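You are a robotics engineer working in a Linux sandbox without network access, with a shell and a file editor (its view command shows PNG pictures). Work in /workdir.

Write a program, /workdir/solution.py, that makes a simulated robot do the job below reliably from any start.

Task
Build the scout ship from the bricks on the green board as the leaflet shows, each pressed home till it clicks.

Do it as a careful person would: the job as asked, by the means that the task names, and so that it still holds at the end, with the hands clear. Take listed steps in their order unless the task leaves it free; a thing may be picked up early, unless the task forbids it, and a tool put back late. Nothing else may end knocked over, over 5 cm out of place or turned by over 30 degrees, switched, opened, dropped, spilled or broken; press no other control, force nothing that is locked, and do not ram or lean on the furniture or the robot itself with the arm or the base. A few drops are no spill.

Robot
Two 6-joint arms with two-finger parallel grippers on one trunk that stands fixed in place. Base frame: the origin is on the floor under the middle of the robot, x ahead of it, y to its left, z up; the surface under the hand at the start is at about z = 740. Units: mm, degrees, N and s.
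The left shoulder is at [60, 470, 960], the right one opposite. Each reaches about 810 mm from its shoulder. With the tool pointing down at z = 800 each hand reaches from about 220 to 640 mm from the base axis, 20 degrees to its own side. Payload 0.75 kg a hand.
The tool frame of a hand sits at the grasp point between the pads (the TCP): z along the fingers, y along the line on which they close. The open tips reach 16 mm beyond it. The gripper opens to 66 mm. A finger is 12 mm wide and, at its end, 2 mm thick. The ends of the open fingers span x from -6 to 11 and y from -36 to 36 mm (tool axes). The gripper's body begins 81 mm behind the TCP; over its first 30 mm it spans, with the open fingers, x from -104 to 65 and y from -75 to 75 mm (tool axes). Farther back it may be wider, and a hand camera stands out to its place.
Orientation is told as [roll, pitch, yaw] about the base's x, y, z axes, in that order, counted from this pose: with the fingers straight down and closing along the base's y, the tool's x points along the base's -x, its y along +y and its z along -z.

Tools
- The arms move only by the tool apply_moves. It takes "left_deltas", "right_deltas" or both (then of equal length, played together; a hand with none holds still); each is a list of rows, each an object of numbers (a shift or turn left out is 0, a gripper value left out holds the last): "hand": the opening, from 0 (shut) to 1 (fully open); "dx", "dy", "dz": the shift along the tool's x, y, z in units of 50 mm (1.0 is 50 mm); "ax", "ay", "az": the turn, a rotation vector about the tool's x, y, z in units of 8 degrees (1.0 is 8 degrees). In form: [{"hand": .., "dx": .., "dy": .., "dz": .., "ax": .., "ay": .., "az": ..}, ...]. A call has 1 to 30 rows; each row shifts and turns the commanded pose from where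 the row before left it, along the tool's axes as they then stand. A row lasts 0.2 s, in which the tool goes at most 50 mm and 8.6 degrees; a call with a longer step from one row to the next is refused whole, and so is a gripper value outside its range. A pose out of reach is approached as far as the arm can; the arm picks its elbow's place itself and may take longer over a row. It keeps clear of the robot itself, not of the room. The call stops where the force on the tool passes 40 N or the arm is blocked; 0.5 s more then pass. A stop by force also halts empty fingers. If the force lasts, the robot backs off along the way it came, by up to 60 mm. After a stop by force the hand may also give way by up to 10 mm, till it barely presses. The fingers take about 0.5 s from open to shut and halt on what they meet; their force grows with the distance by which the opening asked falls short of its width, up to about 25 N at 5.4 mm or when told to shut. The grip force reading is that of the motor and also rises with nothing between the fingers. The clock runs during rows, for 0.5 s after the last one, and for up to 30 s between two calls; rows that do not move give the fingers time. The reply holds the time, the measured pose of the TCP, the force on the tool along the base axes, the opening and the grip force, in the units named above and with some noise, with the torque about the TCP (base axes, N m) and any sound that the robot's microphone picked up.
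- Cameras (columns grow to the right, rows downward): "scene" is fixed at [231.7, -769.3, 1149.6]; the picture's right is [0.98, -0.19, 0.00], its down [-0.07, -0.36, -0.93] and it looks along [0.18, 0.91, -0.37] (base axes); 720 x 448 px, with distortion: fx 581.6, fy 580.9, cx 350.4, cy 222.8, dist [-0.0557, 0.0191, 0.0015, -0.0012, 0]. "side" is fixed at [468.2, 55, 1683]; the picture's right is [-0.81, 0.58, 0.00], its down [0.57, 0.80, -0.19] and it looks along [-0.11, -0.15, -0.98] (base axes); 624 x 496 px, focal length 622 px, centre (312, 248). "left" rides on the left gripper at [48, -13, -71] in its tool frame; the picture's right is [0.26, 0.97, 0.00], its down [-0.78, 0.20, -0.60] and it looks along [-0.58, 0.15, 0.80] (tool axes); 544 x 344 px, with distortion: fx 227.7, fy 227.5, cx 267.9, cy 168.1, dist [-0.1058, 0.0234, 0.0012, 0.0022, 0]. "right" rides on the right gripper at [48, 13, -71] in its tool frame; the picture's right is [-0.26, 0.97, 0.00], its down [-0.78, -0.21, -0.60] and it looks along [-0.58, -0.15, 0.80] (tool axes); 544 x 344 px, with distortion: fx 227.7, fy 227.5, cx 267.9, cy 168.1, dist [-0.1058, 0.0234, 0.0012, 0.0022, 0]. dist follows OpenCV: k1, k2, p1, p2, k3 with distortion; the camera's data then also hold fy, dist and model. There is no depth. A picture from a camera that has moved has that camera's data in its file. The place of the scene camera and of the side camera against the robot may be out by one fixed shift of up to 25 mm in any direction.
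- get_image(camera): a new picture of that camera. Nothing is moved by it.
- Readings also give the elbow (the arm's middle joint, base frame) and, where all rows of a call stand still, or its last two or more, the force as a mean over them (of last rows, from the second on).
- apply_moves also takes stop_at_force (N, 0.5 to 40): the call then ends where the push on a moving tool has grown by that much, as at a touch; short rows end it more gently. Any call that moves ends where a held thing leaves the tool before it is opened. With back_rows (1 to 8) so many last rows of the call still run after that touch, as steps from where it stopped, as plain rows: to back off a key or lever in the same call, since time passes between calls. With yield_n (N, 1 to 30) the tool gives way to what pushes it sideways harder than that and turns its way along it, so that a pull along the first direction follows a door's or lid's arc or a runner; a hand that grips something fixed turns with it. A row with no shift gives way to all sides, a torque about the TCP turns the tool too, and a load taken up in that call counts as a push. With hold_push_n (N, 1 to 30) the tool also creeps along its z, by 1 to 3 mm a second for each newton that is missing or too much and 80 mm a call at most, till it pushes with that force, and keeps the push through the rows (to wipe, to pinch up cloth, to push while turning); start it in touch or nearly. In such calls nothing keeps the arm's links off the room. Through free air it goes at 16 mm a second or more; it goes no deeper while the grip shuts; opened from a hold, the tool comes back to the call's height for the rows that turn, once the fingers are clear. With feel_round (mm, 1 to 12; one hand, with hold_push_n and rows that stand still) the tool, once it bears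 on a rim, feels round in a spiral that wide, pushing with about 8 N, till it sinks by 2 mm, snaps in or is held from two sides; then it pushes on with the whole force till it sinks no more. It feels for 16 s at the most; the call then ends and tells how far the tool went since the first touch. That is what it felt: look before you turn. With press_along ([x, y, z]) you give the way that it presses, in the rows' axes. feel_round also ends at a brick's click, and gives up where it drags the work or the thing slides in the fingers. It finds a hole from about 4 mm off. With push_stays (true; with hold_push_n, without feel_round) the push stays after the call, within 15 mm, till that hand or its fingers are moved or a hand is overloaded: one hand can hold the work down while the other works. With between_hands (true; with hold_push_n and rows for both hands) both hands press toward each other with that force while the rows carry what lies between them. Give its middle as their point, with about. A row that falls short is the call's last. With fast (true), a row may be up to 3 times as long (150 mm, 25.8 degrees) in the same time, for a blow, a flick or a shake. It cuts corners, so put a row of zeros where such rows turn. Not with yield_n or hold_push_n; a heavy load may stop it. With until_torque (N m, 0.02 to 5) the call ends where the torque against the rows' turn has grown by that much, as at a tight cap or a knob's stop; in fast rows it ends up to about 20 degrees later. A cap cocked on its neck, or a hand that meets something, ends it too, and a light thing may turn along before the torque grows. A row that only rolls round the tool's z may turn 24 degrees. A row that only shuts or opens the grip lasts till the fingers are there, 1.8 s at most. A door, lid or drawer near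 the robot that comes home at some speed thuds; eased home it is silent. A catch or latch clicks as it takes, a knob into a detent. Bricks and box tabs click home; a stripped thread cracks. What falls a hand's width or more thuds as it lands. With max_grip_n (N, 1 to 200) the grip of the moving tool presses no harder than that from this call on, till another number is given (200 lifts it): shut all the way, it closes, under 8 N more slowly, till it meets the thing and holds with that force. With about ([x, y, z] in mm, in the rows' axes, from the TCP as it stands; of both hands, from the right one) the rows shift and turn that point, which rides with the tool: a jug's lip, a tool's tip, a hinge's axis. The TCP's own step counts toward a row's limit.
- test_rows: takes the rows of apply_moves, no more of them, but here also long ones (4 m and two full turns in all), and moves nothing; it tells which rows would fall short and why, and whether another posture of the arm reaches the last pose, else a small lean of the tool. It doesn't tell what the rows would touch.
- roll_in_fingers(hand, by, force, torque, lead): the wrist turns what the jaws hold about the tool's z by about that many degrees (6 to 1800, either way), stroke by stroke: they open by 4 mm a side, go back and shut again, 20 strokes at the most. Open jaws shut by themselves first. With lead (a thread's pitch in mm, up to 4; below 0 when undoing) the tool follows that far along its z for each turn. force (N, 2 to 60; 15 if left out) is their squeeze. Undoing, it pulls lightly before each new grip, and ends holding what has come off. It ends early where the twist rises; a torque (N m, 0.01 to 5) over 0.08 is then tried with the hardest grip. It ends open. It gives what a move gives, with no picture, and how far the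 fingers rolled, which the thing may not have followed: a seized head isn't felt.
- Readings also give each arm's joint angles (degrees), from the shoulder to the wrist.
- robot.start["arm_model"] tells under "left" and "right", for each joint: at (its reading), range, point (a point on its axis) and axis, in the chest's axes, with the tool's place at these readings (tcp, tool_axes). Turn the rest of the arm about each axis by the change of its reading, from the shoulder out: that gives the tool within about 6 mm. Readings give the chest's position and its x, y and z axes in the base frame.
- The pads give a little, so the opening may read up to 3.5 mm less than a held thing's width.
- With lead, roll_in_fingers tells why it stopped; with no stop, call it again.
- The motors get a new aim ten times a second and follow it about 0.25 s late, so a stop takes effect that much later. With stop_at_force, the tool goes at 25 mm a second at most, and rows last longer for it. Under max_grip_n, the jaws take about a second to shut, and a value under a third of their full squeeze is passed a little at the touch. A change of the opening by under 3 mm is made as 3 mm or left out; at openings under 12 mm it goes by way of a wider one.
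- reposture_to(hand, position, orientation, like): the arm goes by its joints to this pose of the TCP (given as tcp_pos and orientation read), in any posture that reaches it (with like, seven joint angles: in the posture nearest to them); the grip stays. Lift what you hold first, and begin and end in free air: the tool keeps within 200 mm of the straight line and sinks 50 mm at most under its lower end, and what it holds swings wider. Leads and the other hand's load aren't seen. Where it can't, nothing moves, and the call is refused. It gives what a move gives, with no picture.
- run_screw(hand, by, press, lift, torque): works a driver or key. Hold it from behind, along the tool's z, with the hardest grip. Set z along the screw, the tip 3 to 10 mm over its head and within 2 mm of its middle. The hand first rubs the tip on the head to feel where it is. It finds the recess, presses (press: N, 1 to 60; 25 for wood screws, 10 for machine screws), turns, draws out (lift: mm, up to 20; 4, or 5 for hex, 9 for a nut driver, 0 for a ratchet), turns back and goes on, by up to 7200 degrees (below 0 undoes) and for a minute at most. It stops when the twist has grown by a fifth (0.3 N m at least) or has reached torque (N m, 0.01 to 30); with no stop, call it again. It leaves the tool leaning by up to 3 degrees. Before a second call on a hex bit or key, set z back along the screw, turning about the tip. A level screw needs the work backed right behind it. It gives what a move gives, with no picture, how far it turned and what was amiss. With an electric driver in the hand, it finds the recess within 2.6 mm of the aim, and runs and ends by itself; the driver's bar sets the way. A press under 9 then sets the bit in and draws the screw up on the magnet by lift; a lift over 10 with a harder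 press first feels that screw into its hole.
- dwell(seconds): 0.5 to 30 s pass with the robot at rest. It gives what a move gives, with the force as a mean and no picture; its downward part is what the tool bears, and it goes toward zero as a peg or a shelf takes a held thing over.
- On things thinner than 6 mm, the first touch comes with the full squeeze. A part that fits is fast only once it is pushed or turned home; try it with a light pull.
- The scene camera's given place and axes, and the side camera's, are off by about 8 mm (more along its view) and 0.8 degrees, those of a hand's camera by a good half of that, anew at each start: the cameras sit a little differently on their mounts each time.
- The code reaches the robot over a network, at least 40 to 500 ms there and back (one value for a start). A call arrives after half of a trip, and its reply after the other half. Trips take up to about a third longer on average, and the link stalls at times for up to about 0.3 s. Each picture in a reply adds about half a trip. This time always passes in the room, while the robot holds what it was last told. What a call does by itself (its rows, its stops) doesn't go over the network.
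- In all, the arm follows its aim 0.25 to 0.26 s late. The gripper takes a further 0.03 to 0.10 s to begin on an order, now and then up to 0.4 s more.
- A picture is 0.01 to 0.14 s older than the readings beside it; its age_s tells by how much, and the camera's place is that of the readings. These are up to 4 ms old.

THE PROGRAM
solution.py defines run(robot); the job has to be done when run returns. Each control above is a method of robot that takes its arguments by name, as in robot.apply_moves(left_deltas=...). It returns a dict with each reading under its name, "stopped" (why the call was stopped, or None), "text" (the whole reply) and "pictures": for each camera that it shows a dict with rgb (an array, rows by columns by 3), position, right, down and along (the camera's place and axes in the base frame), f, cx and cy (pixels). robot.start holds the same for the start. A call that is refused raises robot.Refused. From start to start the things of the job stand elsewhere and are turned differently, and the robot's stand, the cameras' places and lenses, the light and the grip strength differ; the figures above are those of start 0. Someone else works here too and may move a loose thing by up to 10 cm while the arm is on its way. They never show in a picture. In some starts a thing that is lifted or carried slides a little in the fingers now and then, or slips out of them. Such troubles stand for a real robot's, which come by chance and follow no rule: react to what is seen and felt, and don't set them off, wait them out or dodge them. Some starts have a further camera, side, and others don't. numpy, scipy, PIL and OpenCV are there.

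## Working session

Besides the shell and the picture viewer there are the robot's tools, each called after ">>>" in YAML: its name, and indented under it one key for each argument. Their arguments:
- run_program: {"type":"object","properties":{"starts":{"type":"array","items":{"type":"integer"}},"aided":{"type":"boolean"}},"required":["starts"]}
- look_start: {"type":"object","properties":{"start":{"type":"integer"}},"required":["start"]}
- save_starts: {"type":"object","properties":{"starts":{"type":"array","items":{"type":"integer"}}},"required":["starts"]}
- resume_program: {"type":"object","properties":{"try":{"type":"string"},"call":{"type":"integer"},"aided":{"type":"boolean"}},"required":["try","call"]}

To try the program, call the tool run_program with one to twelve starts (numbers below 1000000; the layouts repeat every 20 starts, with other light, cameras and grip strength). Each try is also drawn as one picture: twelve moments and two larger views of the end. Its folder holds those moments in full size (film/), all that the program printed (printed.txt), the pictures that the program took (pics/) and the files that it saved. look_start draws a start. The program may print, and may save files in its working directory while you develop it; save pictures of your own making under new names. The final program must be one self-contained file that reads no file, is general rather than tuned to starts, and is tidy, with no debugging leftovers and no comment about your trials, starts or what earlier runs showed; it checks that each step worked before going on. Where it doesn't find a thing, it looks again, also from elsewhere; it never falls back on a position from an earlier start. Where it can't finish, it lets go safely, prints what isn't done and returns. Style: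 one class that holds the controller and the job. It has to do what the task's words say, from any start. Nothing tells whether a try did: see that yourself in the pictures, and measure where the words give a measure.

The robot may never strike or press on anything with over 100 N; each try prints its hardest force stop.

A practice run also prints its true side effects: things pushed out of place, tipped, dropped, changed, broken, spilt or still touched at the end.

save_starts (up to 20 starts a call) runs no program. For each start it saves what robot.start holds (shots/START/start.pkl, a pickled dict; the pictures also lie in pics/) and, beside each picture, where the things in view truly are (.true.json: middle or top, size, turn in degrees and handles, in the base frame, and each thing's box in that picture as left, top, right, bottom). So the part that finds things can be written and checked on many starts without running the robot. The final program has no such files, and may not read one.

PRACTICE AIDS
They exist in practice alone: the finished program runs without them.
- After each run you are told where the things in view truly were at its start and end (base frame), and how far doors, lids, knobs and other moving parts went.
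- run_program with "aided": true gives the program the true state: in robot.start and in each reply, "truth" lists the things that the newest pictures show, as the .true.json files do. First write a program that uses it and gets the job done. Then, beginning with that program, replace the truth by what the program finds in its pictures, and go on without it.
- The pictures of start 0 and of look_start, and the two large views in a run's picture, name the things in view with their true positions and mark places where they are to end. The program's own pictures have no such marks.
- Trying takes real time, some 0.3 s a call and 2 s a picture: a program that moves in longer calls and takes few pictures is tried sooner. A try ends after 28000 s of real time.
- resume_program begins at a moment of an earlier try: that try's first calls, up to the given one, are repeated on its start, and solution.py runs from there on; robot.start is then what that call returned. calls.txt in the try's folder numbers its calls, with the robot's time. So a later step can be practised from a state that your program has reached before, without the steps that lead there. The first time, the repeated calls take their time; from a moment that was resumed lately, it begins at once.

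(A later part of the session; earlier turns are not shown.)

View /workdir/view/a.png

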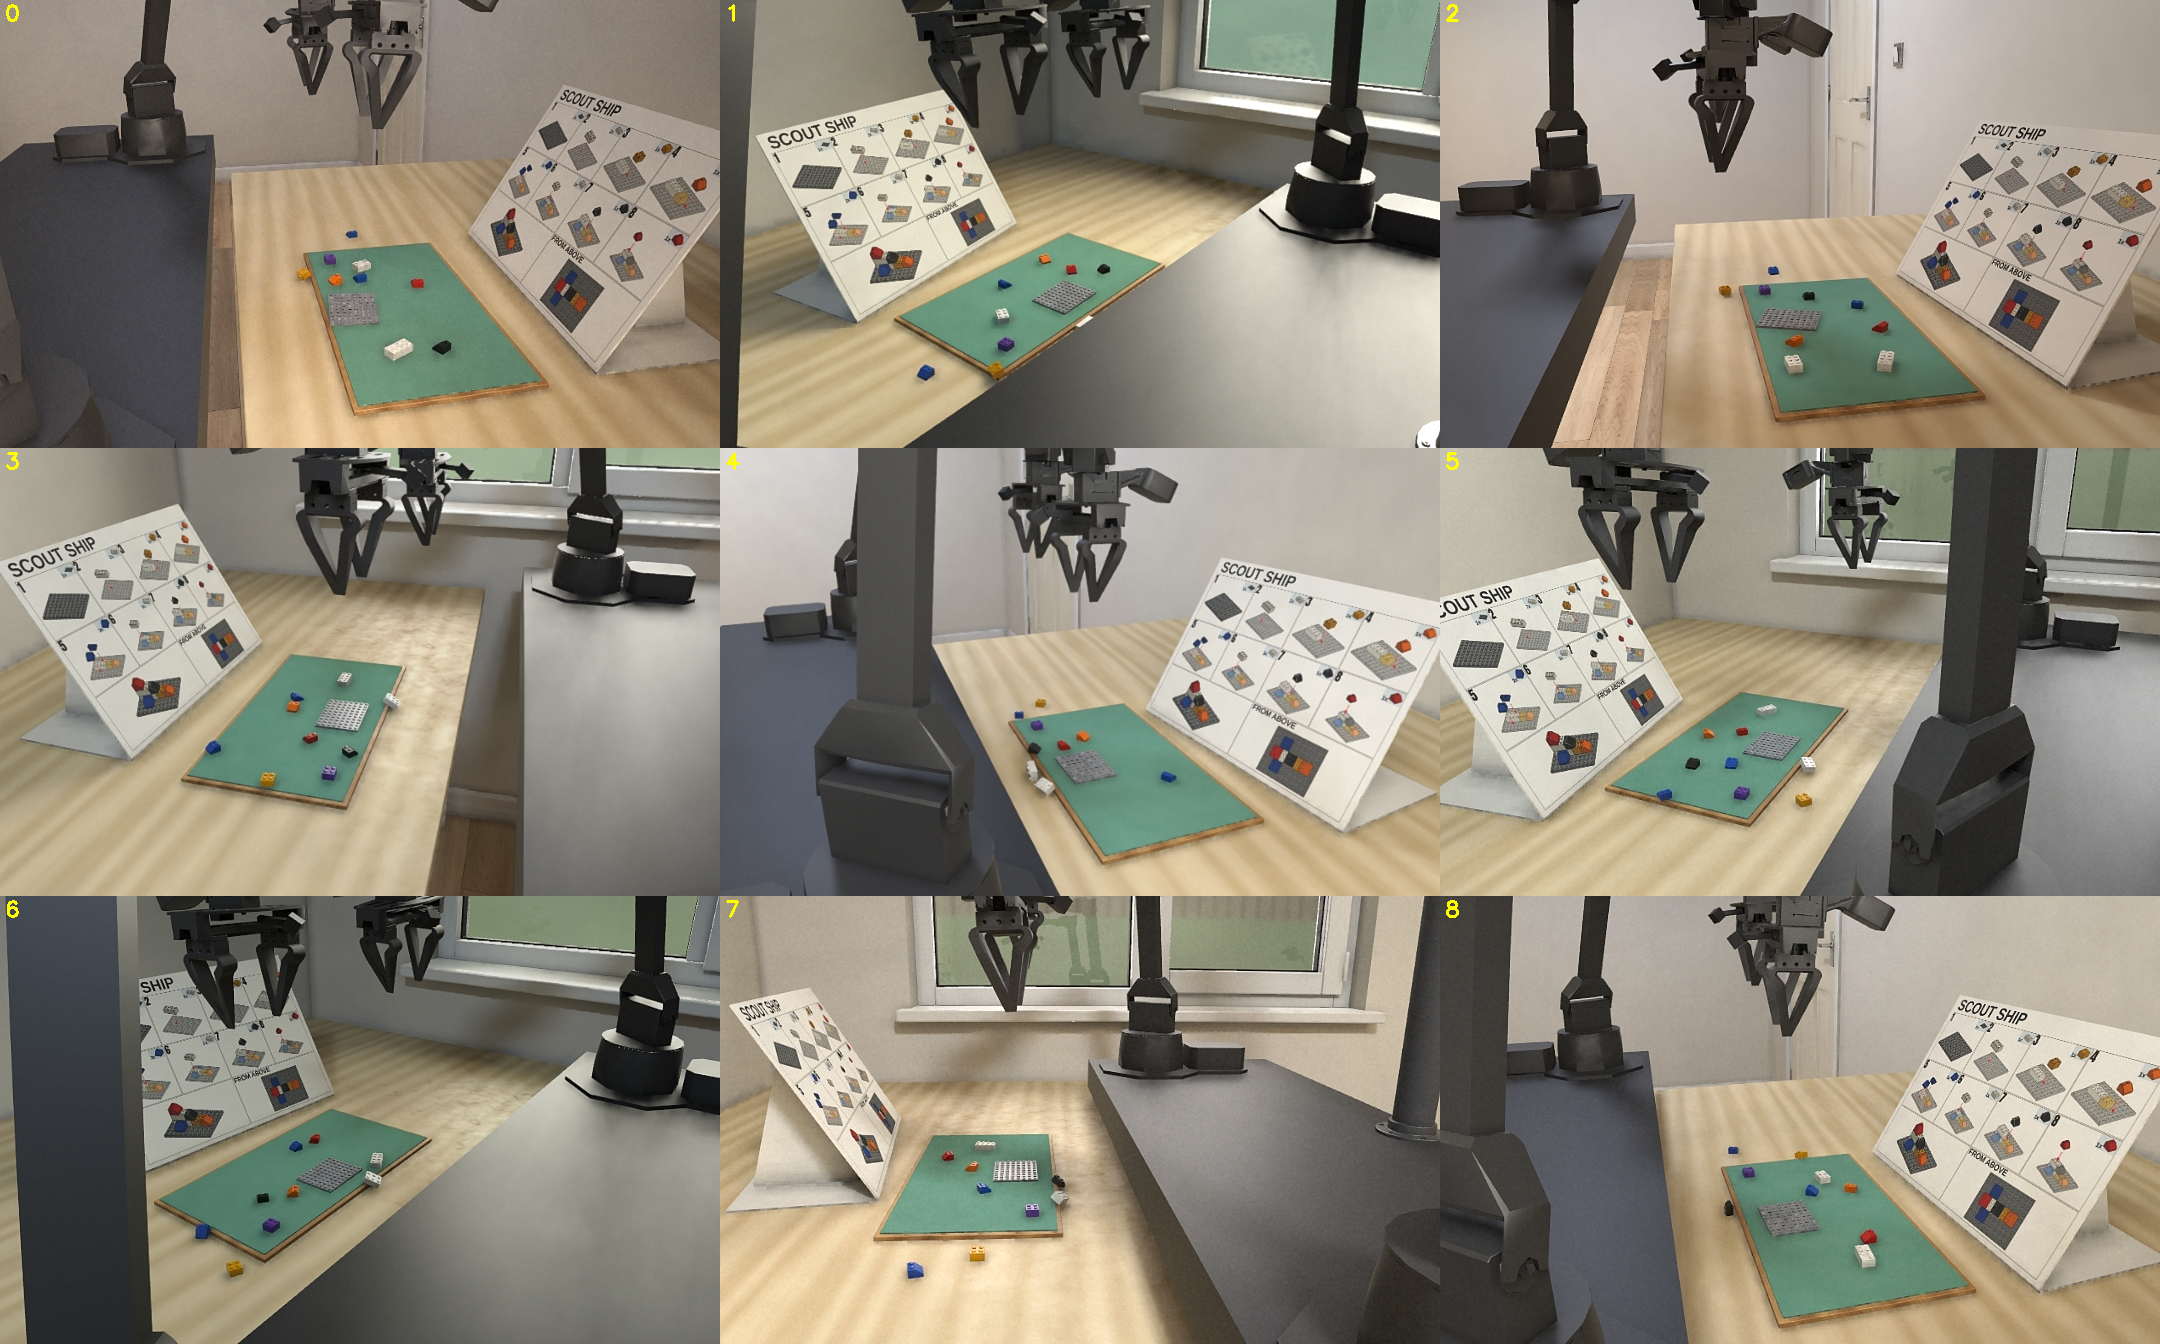

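View /workdir/view/b.png

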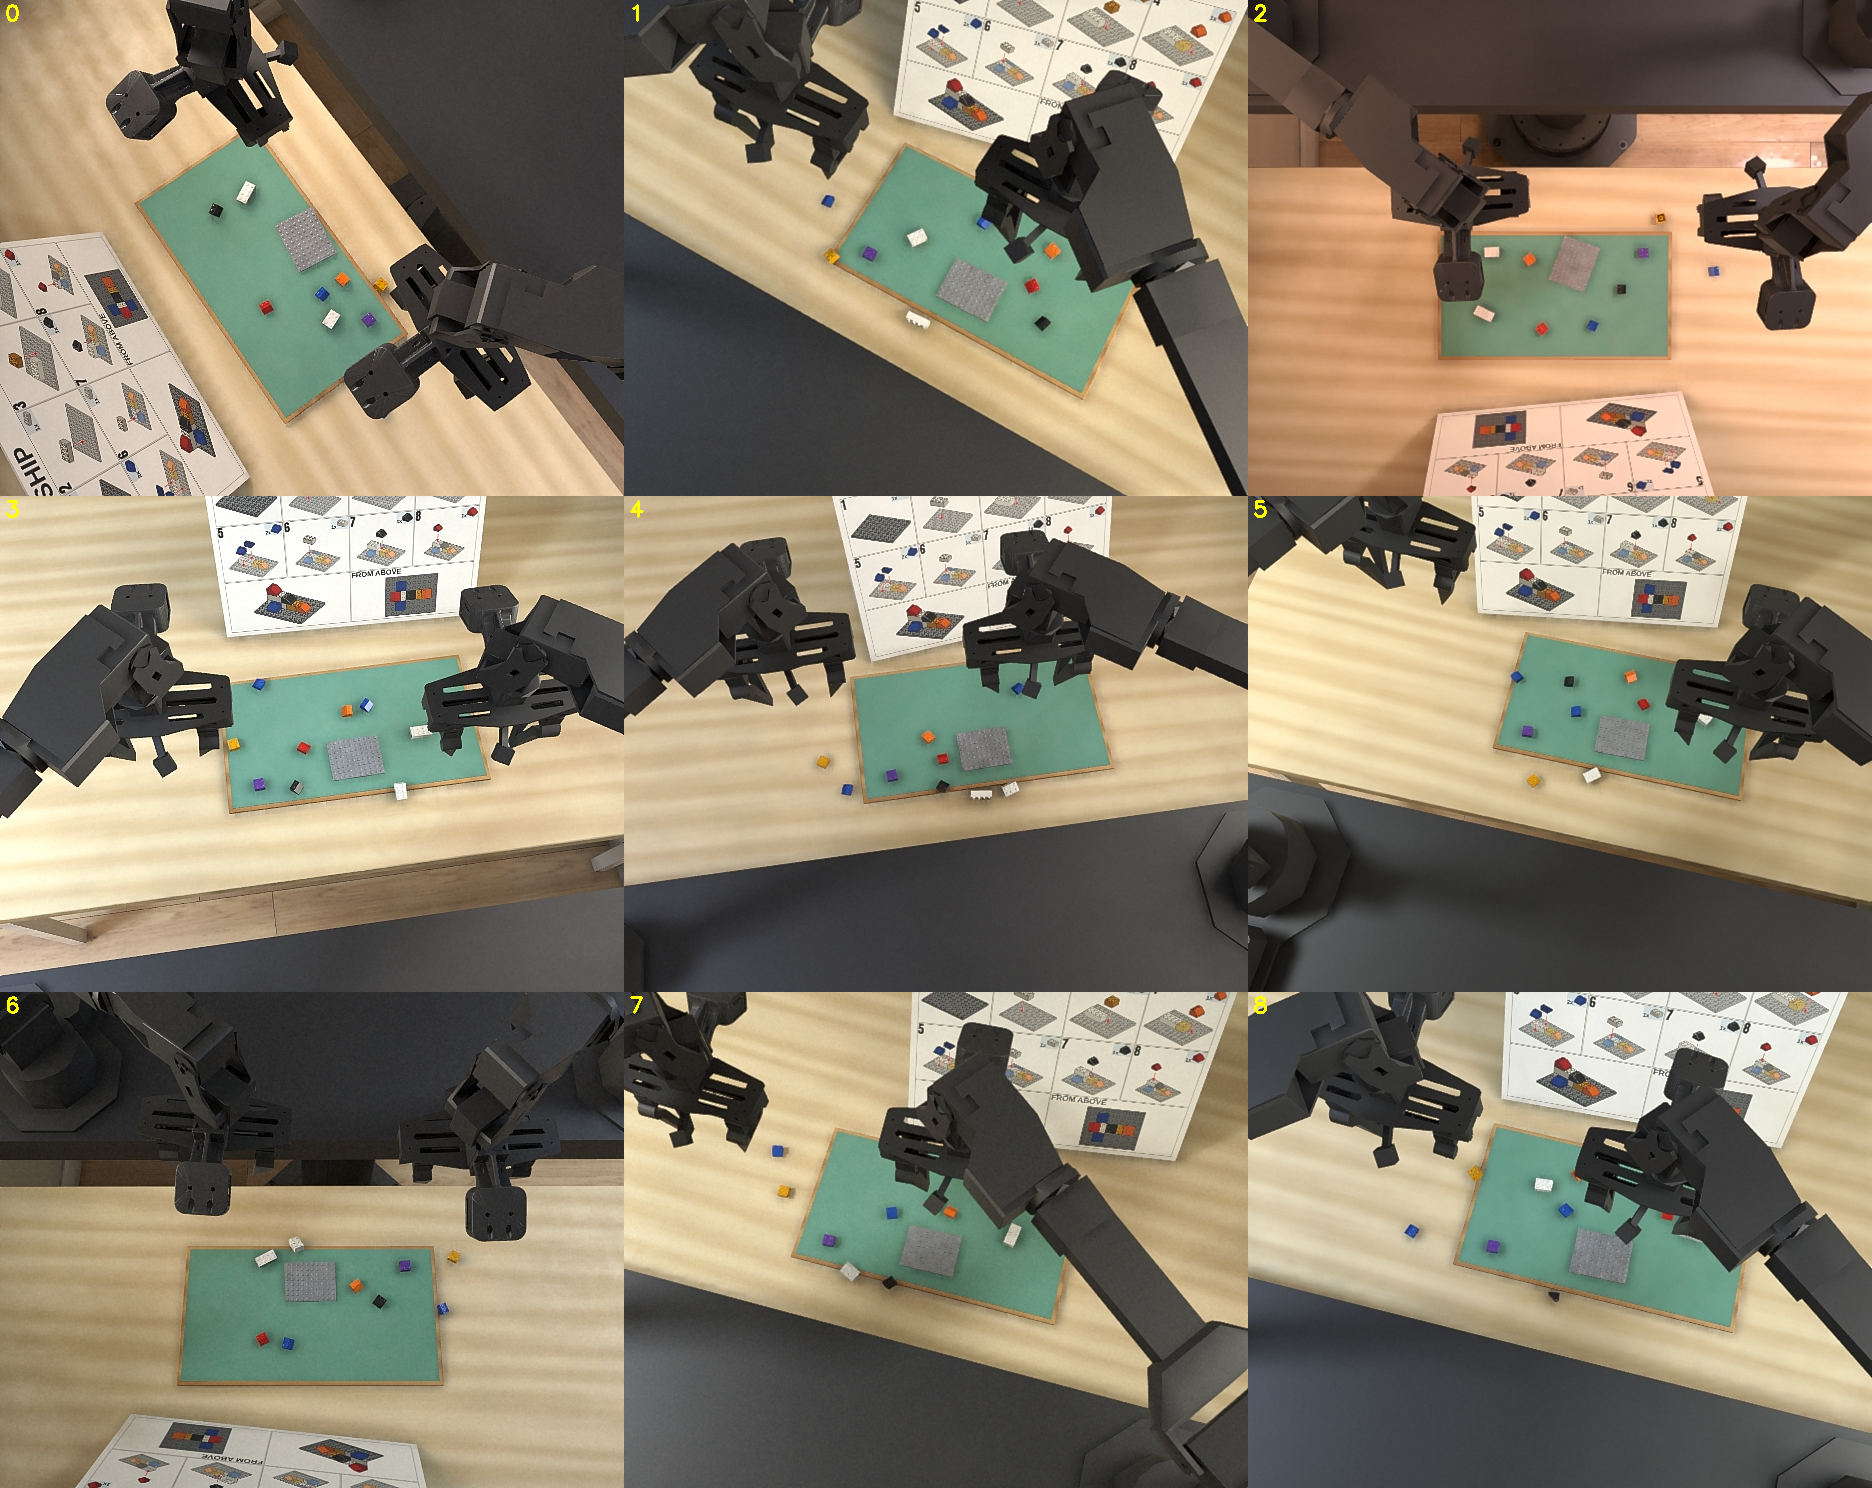

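View /workdir/view/c.png

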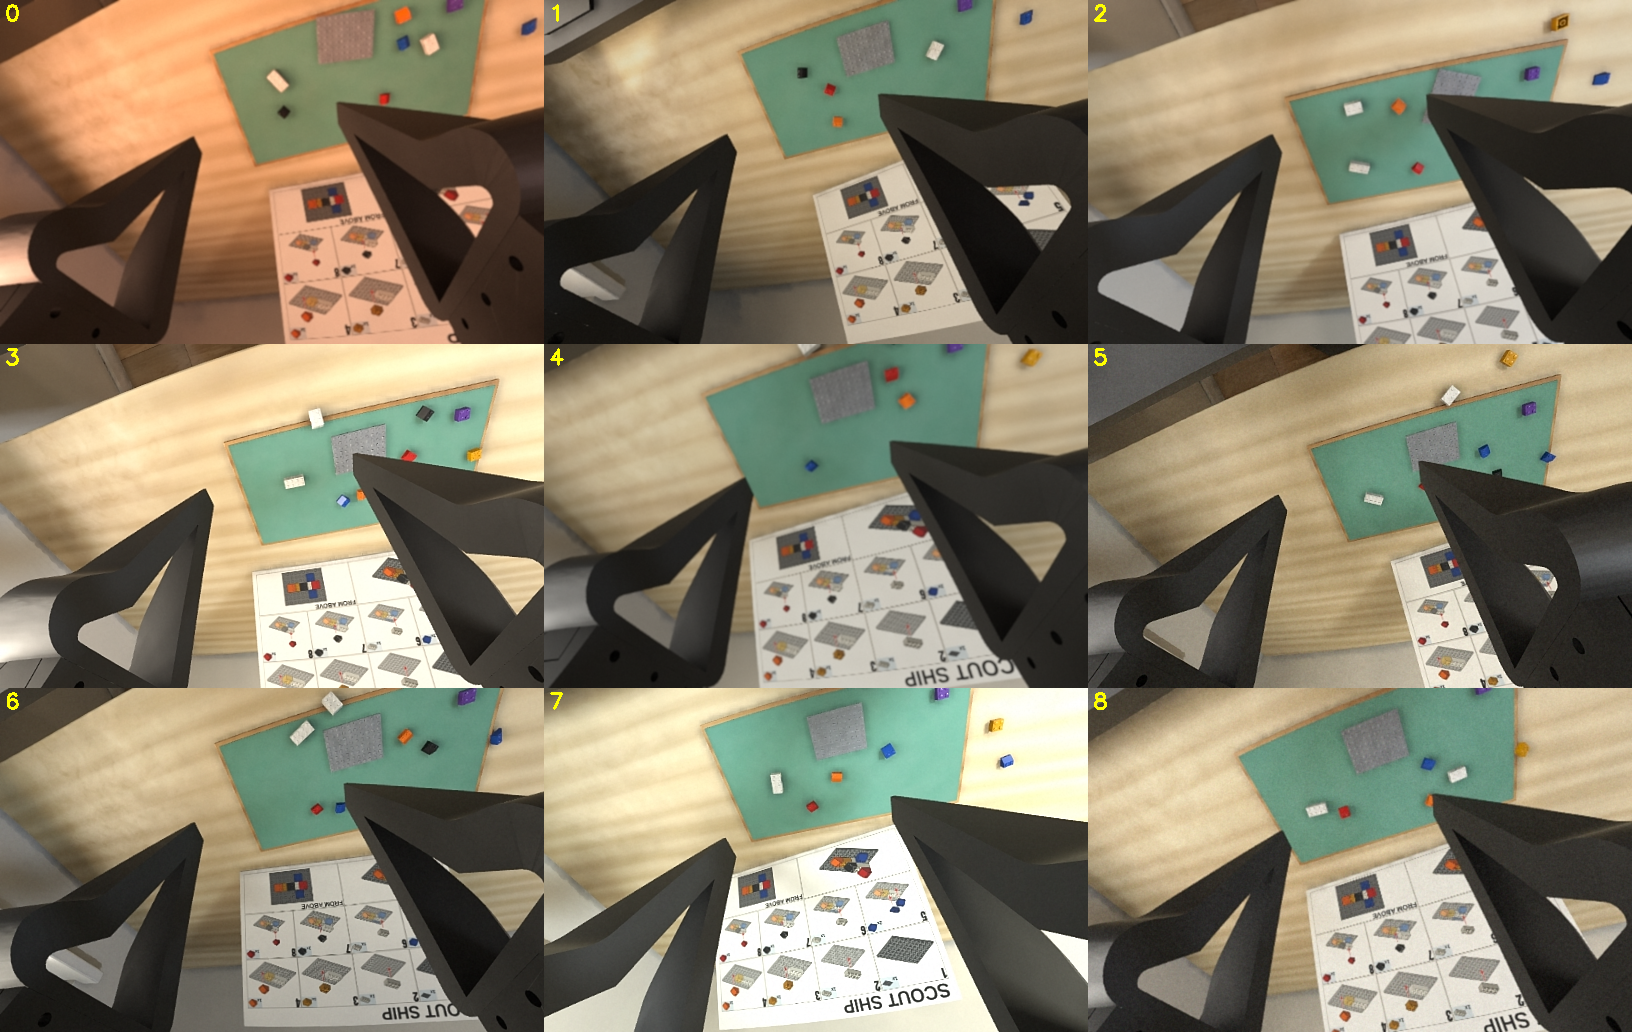

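```bash
cd /workdir; cat > dev/base.py <<'E'
import numpy as np, cv2, pickle, time
from scipy.spatial.transform import Rotation as Rot
R0=np.diag([-1.,1.,-1.])
def rpy2R(o): return Rot.from_euler('xyz',o,degrees=True).as_matrix()@R0
def R2rpy(R): return Rot.from_matrix(R@R0).as_euler('xyz',degrees=True)
def rv(v): return Rot.from_rotvec(np.radians(v)).as_matrix()
def lg(R): return np.degrees(Rot.from_matrix(R).as_rotvec())
class Bot:
    def __init__(s,robot):
        s.r=robot; s.last=robot.start; s.log=[]
        s.cmd={h:s.pose(h) for h in('left','right')}
    def pose(s,h): return np.array(s.last[h+'_tcp_pos'],float),rpy2R(s.last[h+'_orientation'])
    def rows(s,h,p,R,step=30,astep=7,hand=None):
        p0,Ra=s.cmd[h]; w=lg(Ra.T@R)
        n=int(max(1,np.ceil(np.linalg.norm(p-p0)/step),np.ceil(np.linalg.norm(w)/astep)))
        out=[]; Rc=Ra
        for i in range(n):
            d=Rc.T@(p-p0)/n/50; a=w/n/8
            row=dict(dx=float(d[0]),dy=float(d[1]),dz=float(d[2]),ax=float(a[0]),ay=float(a[1]),az=float(a[2]))
            if hand is not None: row['hand']=hand
            out.append(row); Rc=Rc@rv(w/n)
        return out
    def go(s,h,p,R,step=30,astep=7,hand=None,still=0,**k):
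        p=np.array(p,float)
        rows=s.rows(h,p,R,step,astep,hand)+[dict(dx=0.)]*still
        for i in range(0,len(rows),30):
            s.last=s.r.apply_moves(**{h+'_deltas':rows[i:i+30]},**k)
            if s.last['stopped']: print('STOP',s.last['stopped']); break
        s.cmd[h]=(p,R)
        q,Q=s.pose(h)
        print(h,'t',s.last['t'],'cmd',p.round(1),R2rpy(R).round(1),'err',(q-p).round(1),lg(Q@R.T).round(1),'F',s.last[h+'_contact_force'],'w',s.last[h+'_grip_width'],'J',s.last[h+'_joint angles'],list(s.last.get('pictures',{})))
    def pic(s,c):
        r=s.r.get_image(camera=c); return r
E
cat > dev/e1.py <<'E'
def run(robot):
    import os,sys
    print(os.getcwd(),os.listdir('.'),sys.version,os.cpu_count())
    print([a for a in dir(robot) if not a.startswith('_')])
    b=Bot(robot)
    print(robot.start['truth'])
    L=[t for t in robot.start['truth'] if 'leaflet' in t['name']][0]
    c=np.array(L['centre']); yaw=np.radians(L['yaw'])
    u=np.array([np.cos(yaw),np.sin(yaw),0]); back=np.array([-u[1],u[0],0])
    tilt=np.radians(30)
    up=np.array([0,0,np.cos(tilt)])+back*np.sin(tilt); n=np.cross(u,up)
    print(u,up,n)
    b.go('left',[300,330,1030],rpy2R([0,0,0]))
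    h='right'
    camp=np.array([48,13,-71.]); 
    for v in (70,-10,-90):
      for x in (-150,-50,50,150):
        tgt=c-back*15+u*x+up*v
        R=rpy2R([0,-30,np.degrees(yaw)+90+8])
        al=R@np.array([-0.58,-0.15,0.80]); dn=R@np.array([-0.78,-0.21,-0.60])
        d=al-0.35*dn; d/=np.linalg.norm(d)
        cam=tgt-d*165
        b.go(h,cam-R@camp,R,still=2)
        r=b.pic('right')
        if x==-150 and v==70: print({k:v for k,v in r.items() if k!='pictures'}); print(b.last['text'])
E
cat dev/base.py dev/e1.py > solution.py
```

```text
(no output)
```

>>> run_program:
  starts: [7]
  aided: true

```text
start 7: the program ran to its end; ended at 34 s after 25 calls; force stops 0; side effects: none; picture: runs/002_start7/film.png
truly, at the start (base frame, mm): grey base plate middle [331.0, -110.0, 750.0], turned -89.0 degrees; white two-by-four brick middle [384.0, -221.0, 754.0], turned 171.0 degrees; yellow two-by-two brick middle [366.0, 133.0, 746.0], turned 92.0 degrees; orange two-by-two sloped brick middle [397.0, -123.0, 754.0], turned -13.0 degrees; blue two-by-two sloped brick middle [428.0, 165.0, 746.0], turned -166.0 degrees; blue two-by-two sloped brick middle [372.0, -38.0, 754.0], turned -158.0 degrees; white two-by-three brick middle [269.0, -3.0, 752.0], turned 66.0 degrees; black two-by-two sloped brick middle [267.0, -65.0, 751.0], turned -127.0 degrees; red two-by-two sloped brick middle [440.0, -173.0, 754.0], turned 22.0 degrees; purple two-by-two brick middle [306.0, 40.0, 754.0], turned -86.0 degrees; building board middle [380.0, -110.0, 744.0], turned -90.0 degrees; scout ship leaflet middle [636.0, -217.0, 873.0], turned -82.0 degrees
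truly, at the end (base frame, mm): grey base plate middle [331.0, -110.0, 750.0], turned -89.0 degrees; white two-by-four brick middle [384.0, -221.0, 754.0], turned 171.0 degrees; yellow two-by-two brick middle [366.0, 133.0, 746.0], turned 92.0 degrees; orange two-by-two sloped brick middle [397.0, -123.0, 754.0], turned -13.0 degrees; blue two-by-two sloped brick middle [428.0, 165.0, 746.0], turned -166.0 degrees; blue two-by-two sloped brick middle [372.0, -38.0, 754.0], turned -158.0 degrees; white two-by-three brick middle [269.0, -3.0, 752.0], turned 66.0 degrees; black two-by-two sloped brick middle [267.0, -65.0, 751.0], turned -127.0 degrees; red two-by-two sloped brick middle [440.0, -173.0, 754.0], turned 22.0 degrees; scout ship leaflet middle [636.0, -217.0, 873.0], turned -82.0 degrees; building board middle [380.0, -110.0, 744.0], turned -90.0 degrees; purple two-by-two brick middle [306.0, 40.0, 754.0], turned -86.0 degrees
2]
left_elbow: [45.1, 479.0, 1264.9]
right_tcp_pos: [578.2, -82.5, 1013.5]
right_orientation: [0.8, -28.2, 14.7]
right_contact_force: [-2.0, -1.4, -0.6]
right_moment: [0.0, 0.07, -0.02]
right_grip_width: 66.0
right_grasp_force: 0.1
right_joint angles: [40.2, 53.4, 0.0, 17.4, -11.1, 83.3, 24.0]
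right_elbow: [271.0, -292.0, 1090.9]
right hand out of reach, approached as far as the arm can: row 10 (row 10: the arm is stretched; short by 17.0 mm and 2.0 degrees)
right joints allow a turn about the tool's z of: [150.0, -200.0]
chest position: [0.3, 0.2, 960.0]
chest axes: [[1.0, 0.0, 0.0], [0.0, 1.0, 0.0], [0.0, 0.0, 1.0]]
right t 7.2 cmd [ 607.7 -177.6 1008.6] [  0. -30.  16.] err [-15.8  -5.1 -11.8] [-0.6  3.1 -1.3] F [5.1, 3.2, 1.5] w 66.0 J [30.6, 33.9, 0.0, 56.1, -7.6, 64.1, 17.6] []
right t 9.6 cmd [ 621.6 -276.6 1008.6] [  0. -30.  16.] err [-16.3  -5.6 -11.8] [-0.   3.2 -1.2] F [5.2, 2.7, 1.2] w 66.0 J [19.5, 26.7, 0.0, 68.4, -1.7, 58.2, 5.4] []
right t 11.9 cmd [ 635.5 -375.7 1008.6] [  0. -30.  16.] err [-18.2  -6.1 -12. ] [ 0.4  3.2 -1.1] F [4.0, 1.2, -0.1] w 66.0 J [7.4, 24.1, 0.0, 72.6, 5.3, 56.8, -9.0] []
right t 15.7 cmd [554.2 -84.2 939.3] [  0. -30.  16.] err [-19.9  -3.3   2.7] [-0.1  1.9 -0.6] F [-2.8, -3.8, -1.3] w 66.0 J [42.9, 36.8, 0.0, 62.2, -14.6, 56.3, 32.9] []
right t 18.1 cmd [ 568.1 -183.2  939.3] [  0. -30.  16.] err [-19.3  -4.5  -9.8] [-0.5  2.9 -1.1] F [3.0, 2.6, -1.5] w 66.0 J [32.8, 27.5, 0.0, 80.2, -10.7, 46.9, 23.5] []
right t 20.4 cmd [ 582.  -282.2  939.3] [  0. -30.  16.] err [-20.5  -5.   -8.1] [-0.1  3.  -1. ] F [4.9, 1.4, -0.9] w 66.0 J [20.8, 21.1, 0.0, 90.2, -3.0, 41.7, 7.8] []
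right t 22.8 cmd [ 595.9 -381.2  939.3] [  0. -30.  16.] err [-21.   -5.3  -9.3] [ 0.4  3.  -0.9] F [3.6, 1.5, 0.1] w 66.0 J [7.5, 19.2, 0.0, 93.7, 6.9, 40.5, -11.5] []
right t 26.6 cmd [514.6 -89.7 870. ] [  0. -30.  16.] err [-21.   -5.3   4. ] [ 0.   1.8 -0.6] F [-3.0, -2.9, 0.4] w 66.0 J [45.5, 33.9, 0.0, 81.0, -20.3, 41.8, 42.7] []
right t 28.9 cmd [ 528.5 -188.8  870. ] [  0. -30.  16.] err [-21.4  -5.   -7.2] [-0.6  2.6 -1. ] F [2.8, 2.6, -0.8] w 66.0 J [35.1, 26.3, 0.0, 96.5, -16.7, 32.5, 32.3] []
right t 31.3 cmd [ 542.4 -287.8  870. ] [  0. -30.  16.] err [-22.2  -4.6  -5.6] [-0.1  2.9 -1. ] F [2.8, 0.7, -1.0] w 66.0 J [22.2, 20.5, 0.0, 105.9, -6.0, 26.6, 12.1] []
right t 33.7 cmd [ 556.3 -386.8  870. ] [  0. -30.  16.] err [-23.1  -3.6  -6.8] [ 0.4  2.7 -1. ] F [4.7, 0.6, -2.0] w 66.0 J [7.7, 18.6, 0.0, 109.3, 10.3, 25.3, -15.4] []
```

```bash
cd /workdir; ls -R runs/002_start7 | head -80; head -c 6000 runs/002_start7/printed.txt; cat runs/002_start7/calls.txt | head
```

```text
runs/002_start7:
calls.txt
film
film.png
pics
printed.txt
solution.py

runs/002_start7/film:
00_0s.png
01_5s.png
02_5s.png
03_12s.png
04_18s.png
05_18s.png
06_23s.png
07_23s.png
08_29s.png
09_34s.png
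10_34s.png
11_34s.png

runs/002_start7/pics:
000_left.json
000_left.png
000_right.json
000_right.png
000_scene.json
000_scene.png
000_side.json
000_side.png
003_right.json
003_right.png
006_right.json
006_right.png
008_right.json
008_right.png
011_right.json
011_right.png
013_right.json
013_right.png
016_right.json
016_right.png
018_right.json
018_right.png
020_right.json
020_right.png
023_right.json
023_right.png
026_right.json
026_right.png
028_right.json
028_right.png
030_right.json
030_right.png
/workdir/runs/002_start7 ['.link', 'solution.py', 'printed.txt', 'pics'] 3.13.15 (main, Aug  5 2026, 12:25:43) [GCC 15.3.0] 2
['Refused', 'start']
[{'name': 'grey base plate', 'centre': [331.0, -110.0, 750.0], 'size': [80.0, 64.0, 5.0], 'yaw': -89.0, 'tilt': 0, 'foot_top_z': [748.0, 753.0]}, {'name': 'white two-by-four brick', 'centre': [384.0, -221.0, 754.0], 'size': [32.0, 16.0, 11.0], 'yaw': 171.0, 'tilt': 0, 'foot_top_z': [748.0, 759.0]}, {'name': 'yellow two-by-two brick', 'centre': [366.0, 133.0, 746.0], 'size': [16.0, 16.0, 11.0], 'yaw': 92.0, 'tilt': 0, 'foot_top_z': [740.0, 751.0]}, {'name': 'orange two-by-two sloped brick', 'centre': [397.0, -123.0, 754.0], 'size': [16.0, 16.0, 11.0], 'yaw': -13.0, 'tilt': 0, 'foot_top_z': [748.0, 759.0]}, {'name': 'blue two-by-two sloped brick', 'centre': [428.0, 165.0, 746.0], 'size': [16.0, 16.0, 11.0], 'yaw': -166.0, 'tilt': 0, 'foot_top_z': [740.0, 751.0]}, {'name': 'blue two-by-two sloped brick', 'centre': [372.0, -38.0, 754.0], 'size': [16.0, 16.0, 11.0], 'yaw': -158.0, 'tilt': 0, 'foot_top_z': [748.0, 759.0]}, {'name': 'white two-by-three brick', 'centre': [269.0, -3.0, 752.0], 'size': [24.0, 16.0, 11.0], 'yaw': 66.0, 'tilt': 36, 'foot_top_z': [740.0, 764.0]}, {'name': 'black two-by-two sloped brick', 'centre': [267.0, -65.0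, 751.0], 'size': [16.0, 16.0, 11.0], 'yaw': -127.0, 'tilt': 33, 'foot_top_z': [740.0, 762.0]}, {'name': 'red two-by-two sloped brick', 'centre': [440.0, -173.0, 754.0], 'size': [16.0, 16.0, 11.0], 'yaw': 22.0, 'tilt': 0, 'foot_top_z': [748.0, 759.0]}, {'name': 'purple two-by-two brick', 'centre': [306.0, 40.0, 754.0], 'size': [16.0, 16.0, 11.0], 'yaw': -86.0, 'tilt': 0, 'foot_top_z': [748.0, 759.0]}, {'name': 'building board', 'centre': [380.0, -110.0, 744.0], 'size': [400.0, 220.0, 8.0], 'yaw': -90.0, 'tilt': 0, 'foot_top_z': [740.0, 748.0]}, {'name': 'scout ship leaflet', 'centre': [636.0, -217.0, 873.0], 'size': [420.0, 193.0, 265.0], 'yaw': -82.0, 'tilt': 0, 'foot_top_z': [740.0, 1005.0]}]
[ 0.1391731  -0.99026807  0.        ] [0.49513403 0.06958655 0.8660254 ] [-0.8575973  -0.12052744  0.5       ]
left t 2.1 cmd [ 300.  330. 1030.] [0. 0. 0.] err [ 2.  -2.4 -1.4] [-0.2  0.1  0.1] F [2.1, -2.3, 0.9] w 66.0 J [30.3, -14.4, 0.0, 111.5, 0.2, 82.9, 30.3] []
right t 4.8 cmd [ 593.8  -78.6 1008.6] [  0. -30.  16.] err [-15.6  -3.9   4.9] [ 0.2  1.9 -0.9] F [-2.0, -1.4, -0.6] w 66.0 J [40.2, 53.4, 0.0, 17.4, -11.1, 83.3, 24.0] []
{'stopped': None, 'text': 'taken', 'taken': '', 'truth': [{'name': 'grey base plate', 'centre': [331.0, -110.0, 750.0], 'size': [80.0, 64.0, 5.0], 'yaw': -89.0, 'tilt': 0, 'foot_top_z': [748.0, 753.0]}, {'name': 'white two-by-four brick', 'centre': [384.0, -221.0, 754.0], 'size': [32.0, 16.0, 11.0], 'yaw': 171.0, 'tilt': 0, 'foot_top_z': [748.0, 759.0]}, {'name': 'yellow two-by-two brick', 'centre': [366.0, 133.0, 746.0], 'size': [16.0, 16.0, 11.0], 'yaw': 92.0, 'tilt': 0, 'foot_top_z': [740.0, 751.0]}, {'name': 'orange two-by-two sloped brick', 'centre': [397.0, -123.0, 754.0], 'size': [16.0, 16.0, 11.0], 'yaw': -13.0, 'tilt': 0, 'foot_top_z': [748.0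, 759.0]}, {'name': 'blue two-by-two sloped brick', 'centre': [428.0, 165.0, 746.0], 'size': [16.0, 16.0, 11.0], 'yaw': -166.0, 'tilt': 0, 'foot_top_z': [740.0, 751.0]}, {'name': 'blue two-by-two sloped brick', 'centre': [372.0, -38.0, 754.0], 'size': [16.0, 16.0, 11.0], 'yaw': -158.0, 'tilt': 0, 'foot_top_z': [748.0, 759.0]}, {'name': 'white two-by-three brick', 'centre': [269.0, -3.0, 752.0], 'size': [24.0, 16.0, 11.0], 'yaw': 66.0, 'tilt': 36, 'foot_top_z': [740.0, 764.0]}, {'name': 'black two-by-two sloped brick', 'centre': [267.0, -65.0, 751.0], 'size': [16.0, 16.0, 11.0], 'yaw': -127.0, 'tilt': 33, 'foot_top_z': [740.0, 762.0]}, {'name': 'red two-by-two sloped brick', 'centre': [440.0, -173.0, 754.0], 'size': [16.0, 16.0, 11.0], 'yaw': 22.0, 'tilt': 0, 'foot_top_z': [748.0, 759.0]}, {'name': 'scout ship leaflet', 'centre': [636.0, -217.0, 873.0], 'size': [420.0, 193.0, 265.0], 'yaw': -82.0, 'tilt': 0, 'foot_top_z': [740.0, 1005.0]}, {'name': 'building board', 'centre': [380.0, -110.0, 744.0], 'size': [400.0, 220.0, 8.0], 'yaw': -90.0, 'tilt': 0, 'foot_top_z': [740.0, 748.0]}, {'name': 'purple two-by-two brick', 'centre': [306.0, 40.0, 754.0], 'size': [16.0, 16.0, 11.0], 'yaw': -86.0, 'tilt': 0, 'foot_top_z': [748.0, 759.0]}]}
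t: 4.8
left_tcp_pos: [301.3, 328.1, 1028.4]
left_orientation: [-0.2, 0.2, 0.1]
left_contact_force: [2.4, -1.0, 1.1]
left_moment: [0.02, 0.0, -0.01]
left_grip_width: 66.0
left_grasp_force: 0.0
left_joint angles: [30.2, -14.5, 0.0, 111.7, 0.3, 82.9, 30.2]
left_elbow: [45.1, 479.0, 1264.9]
right_tcp_pos: [578.2, -82.5, 1013.5]
right_orientation: [0.8, -28.2, 14.7]
right_contact_force: [-2.0, -1.4, -0.6]
right_moment: [0.0, 0.07, -0.02]
right_grip_width: 66.0
right_grasp_force: 0.1
right_joint angles: [40.2, 53.4, 0.0, 17.4, -11.1, 83.3, 24.0]
right_elbow: [271.0, -292.0, 1090.9]
right hand out of reach, approached as far as the arm can: row 10 (row 10: the arm is stretched; short by 17.0 mm and 2.0 degrees)
right joints allow a turn about the tool's z of: [150.0, -200.0]
chest position: [0.3, 0.2, 960.0]
chest axes: [[1.0, 0.0, 0.0], [0.0, 1.0, 0.0], [0.0, 0.0, 1.0]]
right t 7.2 cmd [ 607.7 -177.6 1008.6] [  0. -30.  16.] err [-15.8  -5.1 -11.8] [-0.6  3.1 -1.3] F [5.1, 3.2, 1.5] w 66.0 J [30.6, 33.9, 0.0, 56.1, -7.6, 64.1, 17.6] []
right t 9.6 cmd [ 621.6 -276.6 1008.6] [  0. -30.  16.] err [-16.3  -5.6 -11.8] [-0.   3.2 -1.2] F [5.2, 2.7, 1.2] w 66.0 J [19.5, 26.7, 0.0, 68.4, -1.7, 58.2, 5.4] []
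right t 11.9 cmd [ 635.5 -375.7 1008.6] [  0. -30.  16.] err [-18.2  -6.1 -12. ] [ 0.4  3.2 -1.1] F [4.0, 1.2, -0.1] w 66.0 J [7.4, 24.1, 0.0, 72.6, 5.3, 56.8, -9.0] []
right t 15.7 cmd [554.2 -84.2 939.3] [  0. -30.  16.] err [-19.9  -3.3   2.7] [-0.1  1.9 -0.6] F [-2.8, -3.8, -1.3] w 66.0 J [42.9, 36.8, 0.0, 62.2, -14.6, 56.3, 32.9] []
right t 18.1 cmd [ 568.1 -183.2  939.3] [  0. -30.  16.] err [-19.3  -4.5  -9.8] [-0.5  2.9 -1 2.1 s apply_moves
2 4.8 s apply_moves
3 5.1 s get_image
4 7.2 s apply_moves
5 7.5 s get_image
6 9.6 s apply_moves
7 9.8 s get_image
8 11.9 s apply_moves
9 12.2 s get_image
10 15.7 s apply_moves
```

View /workdir/runs/002_start7/film.png

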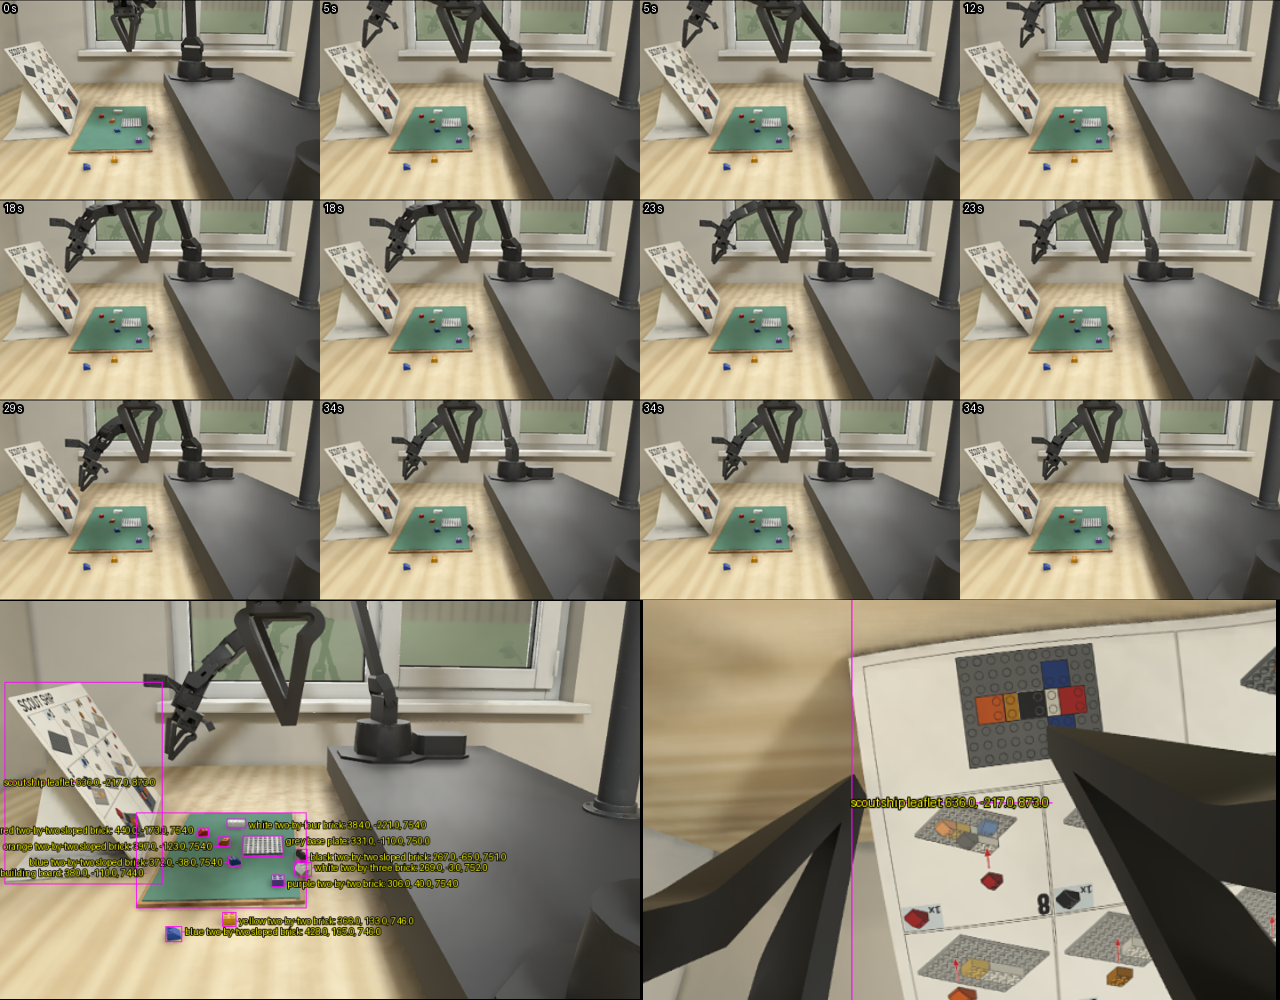

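```bash
cd /workdir; python3 - <<'E'
import cv2,glob,numpy as np
fs=sorted(glob.glob('runs/002_start7/pics/0*_right.png'))[1:]
ims=[cv2.imread(f)[::-1,::-1] for f in fs]
cv2.imwrite('view/a.png',np.vstack([np.hstack(ims[i:i+4]) for i in range(0,12,4)]))
E
```

```text
(no output)
```

View /workdir/view/a.png

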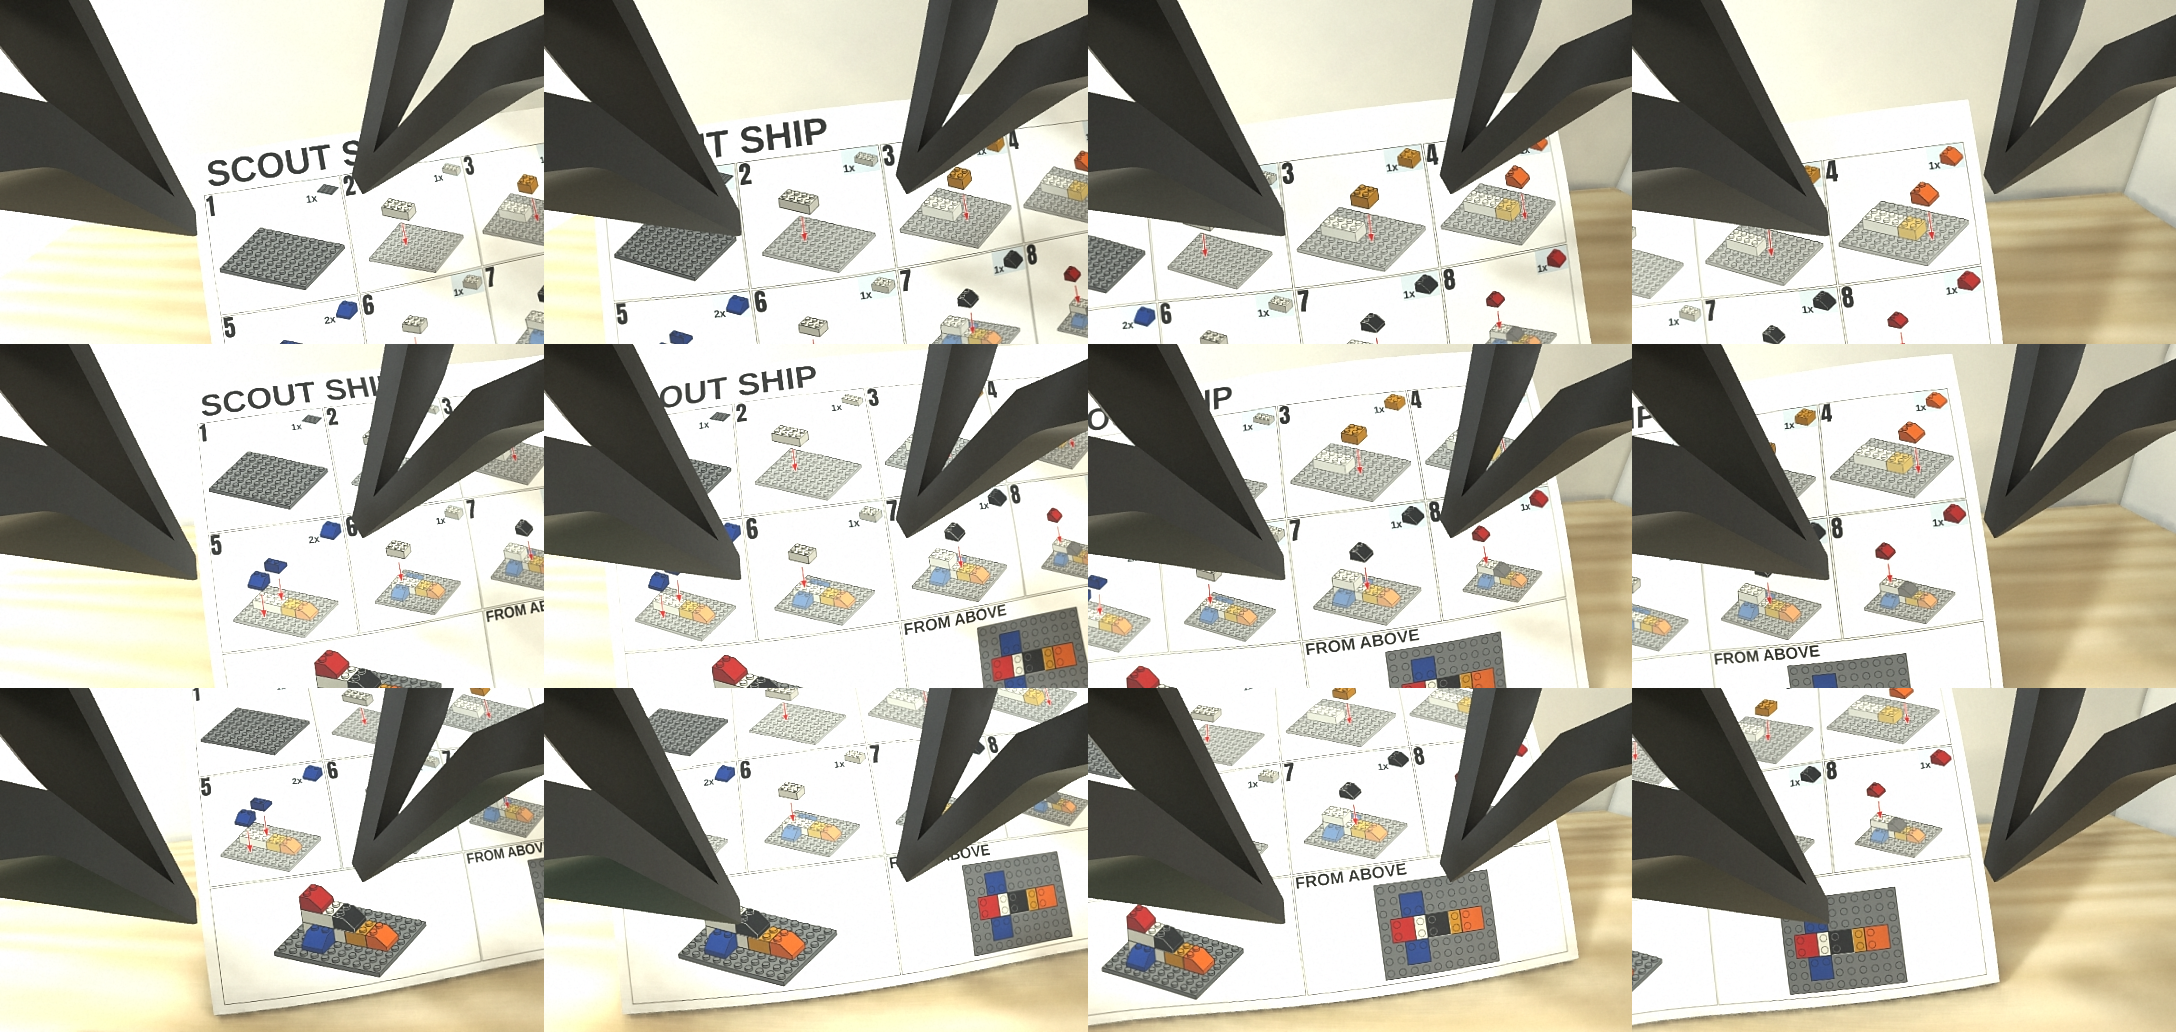

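```bash
cd /workdir; python3 - <<'E'
import cv2,glob,numpy as np
fs=sorted(glob.glob('runs/002_start7/pics/0*_right.png'))[1:]
ims=[cv2.imread(f)[::-1,::-1] for f in fs]
def z(i,x,y,w=170,h=130,k=5): return cv2.resize(ims[i][y:y+h,x:x+w],None,fx=k,fy=k,interpolation=cv2.INTER_CUBIC)
cv2.imwrite('view/a.png',np.vstack([np.hstack([z(10,265,170),z(8,265,180)]),np.hstack([z(4,200,190),z(6,195,180)])]))
cv2.imwrite('view/b.png',np.vstack([np.hstack([z(1,195,160),z(3,190,160)]),np.hstack([z(5,190,180),z(7,195,180)])]))
E
```

```text
(no output)
```

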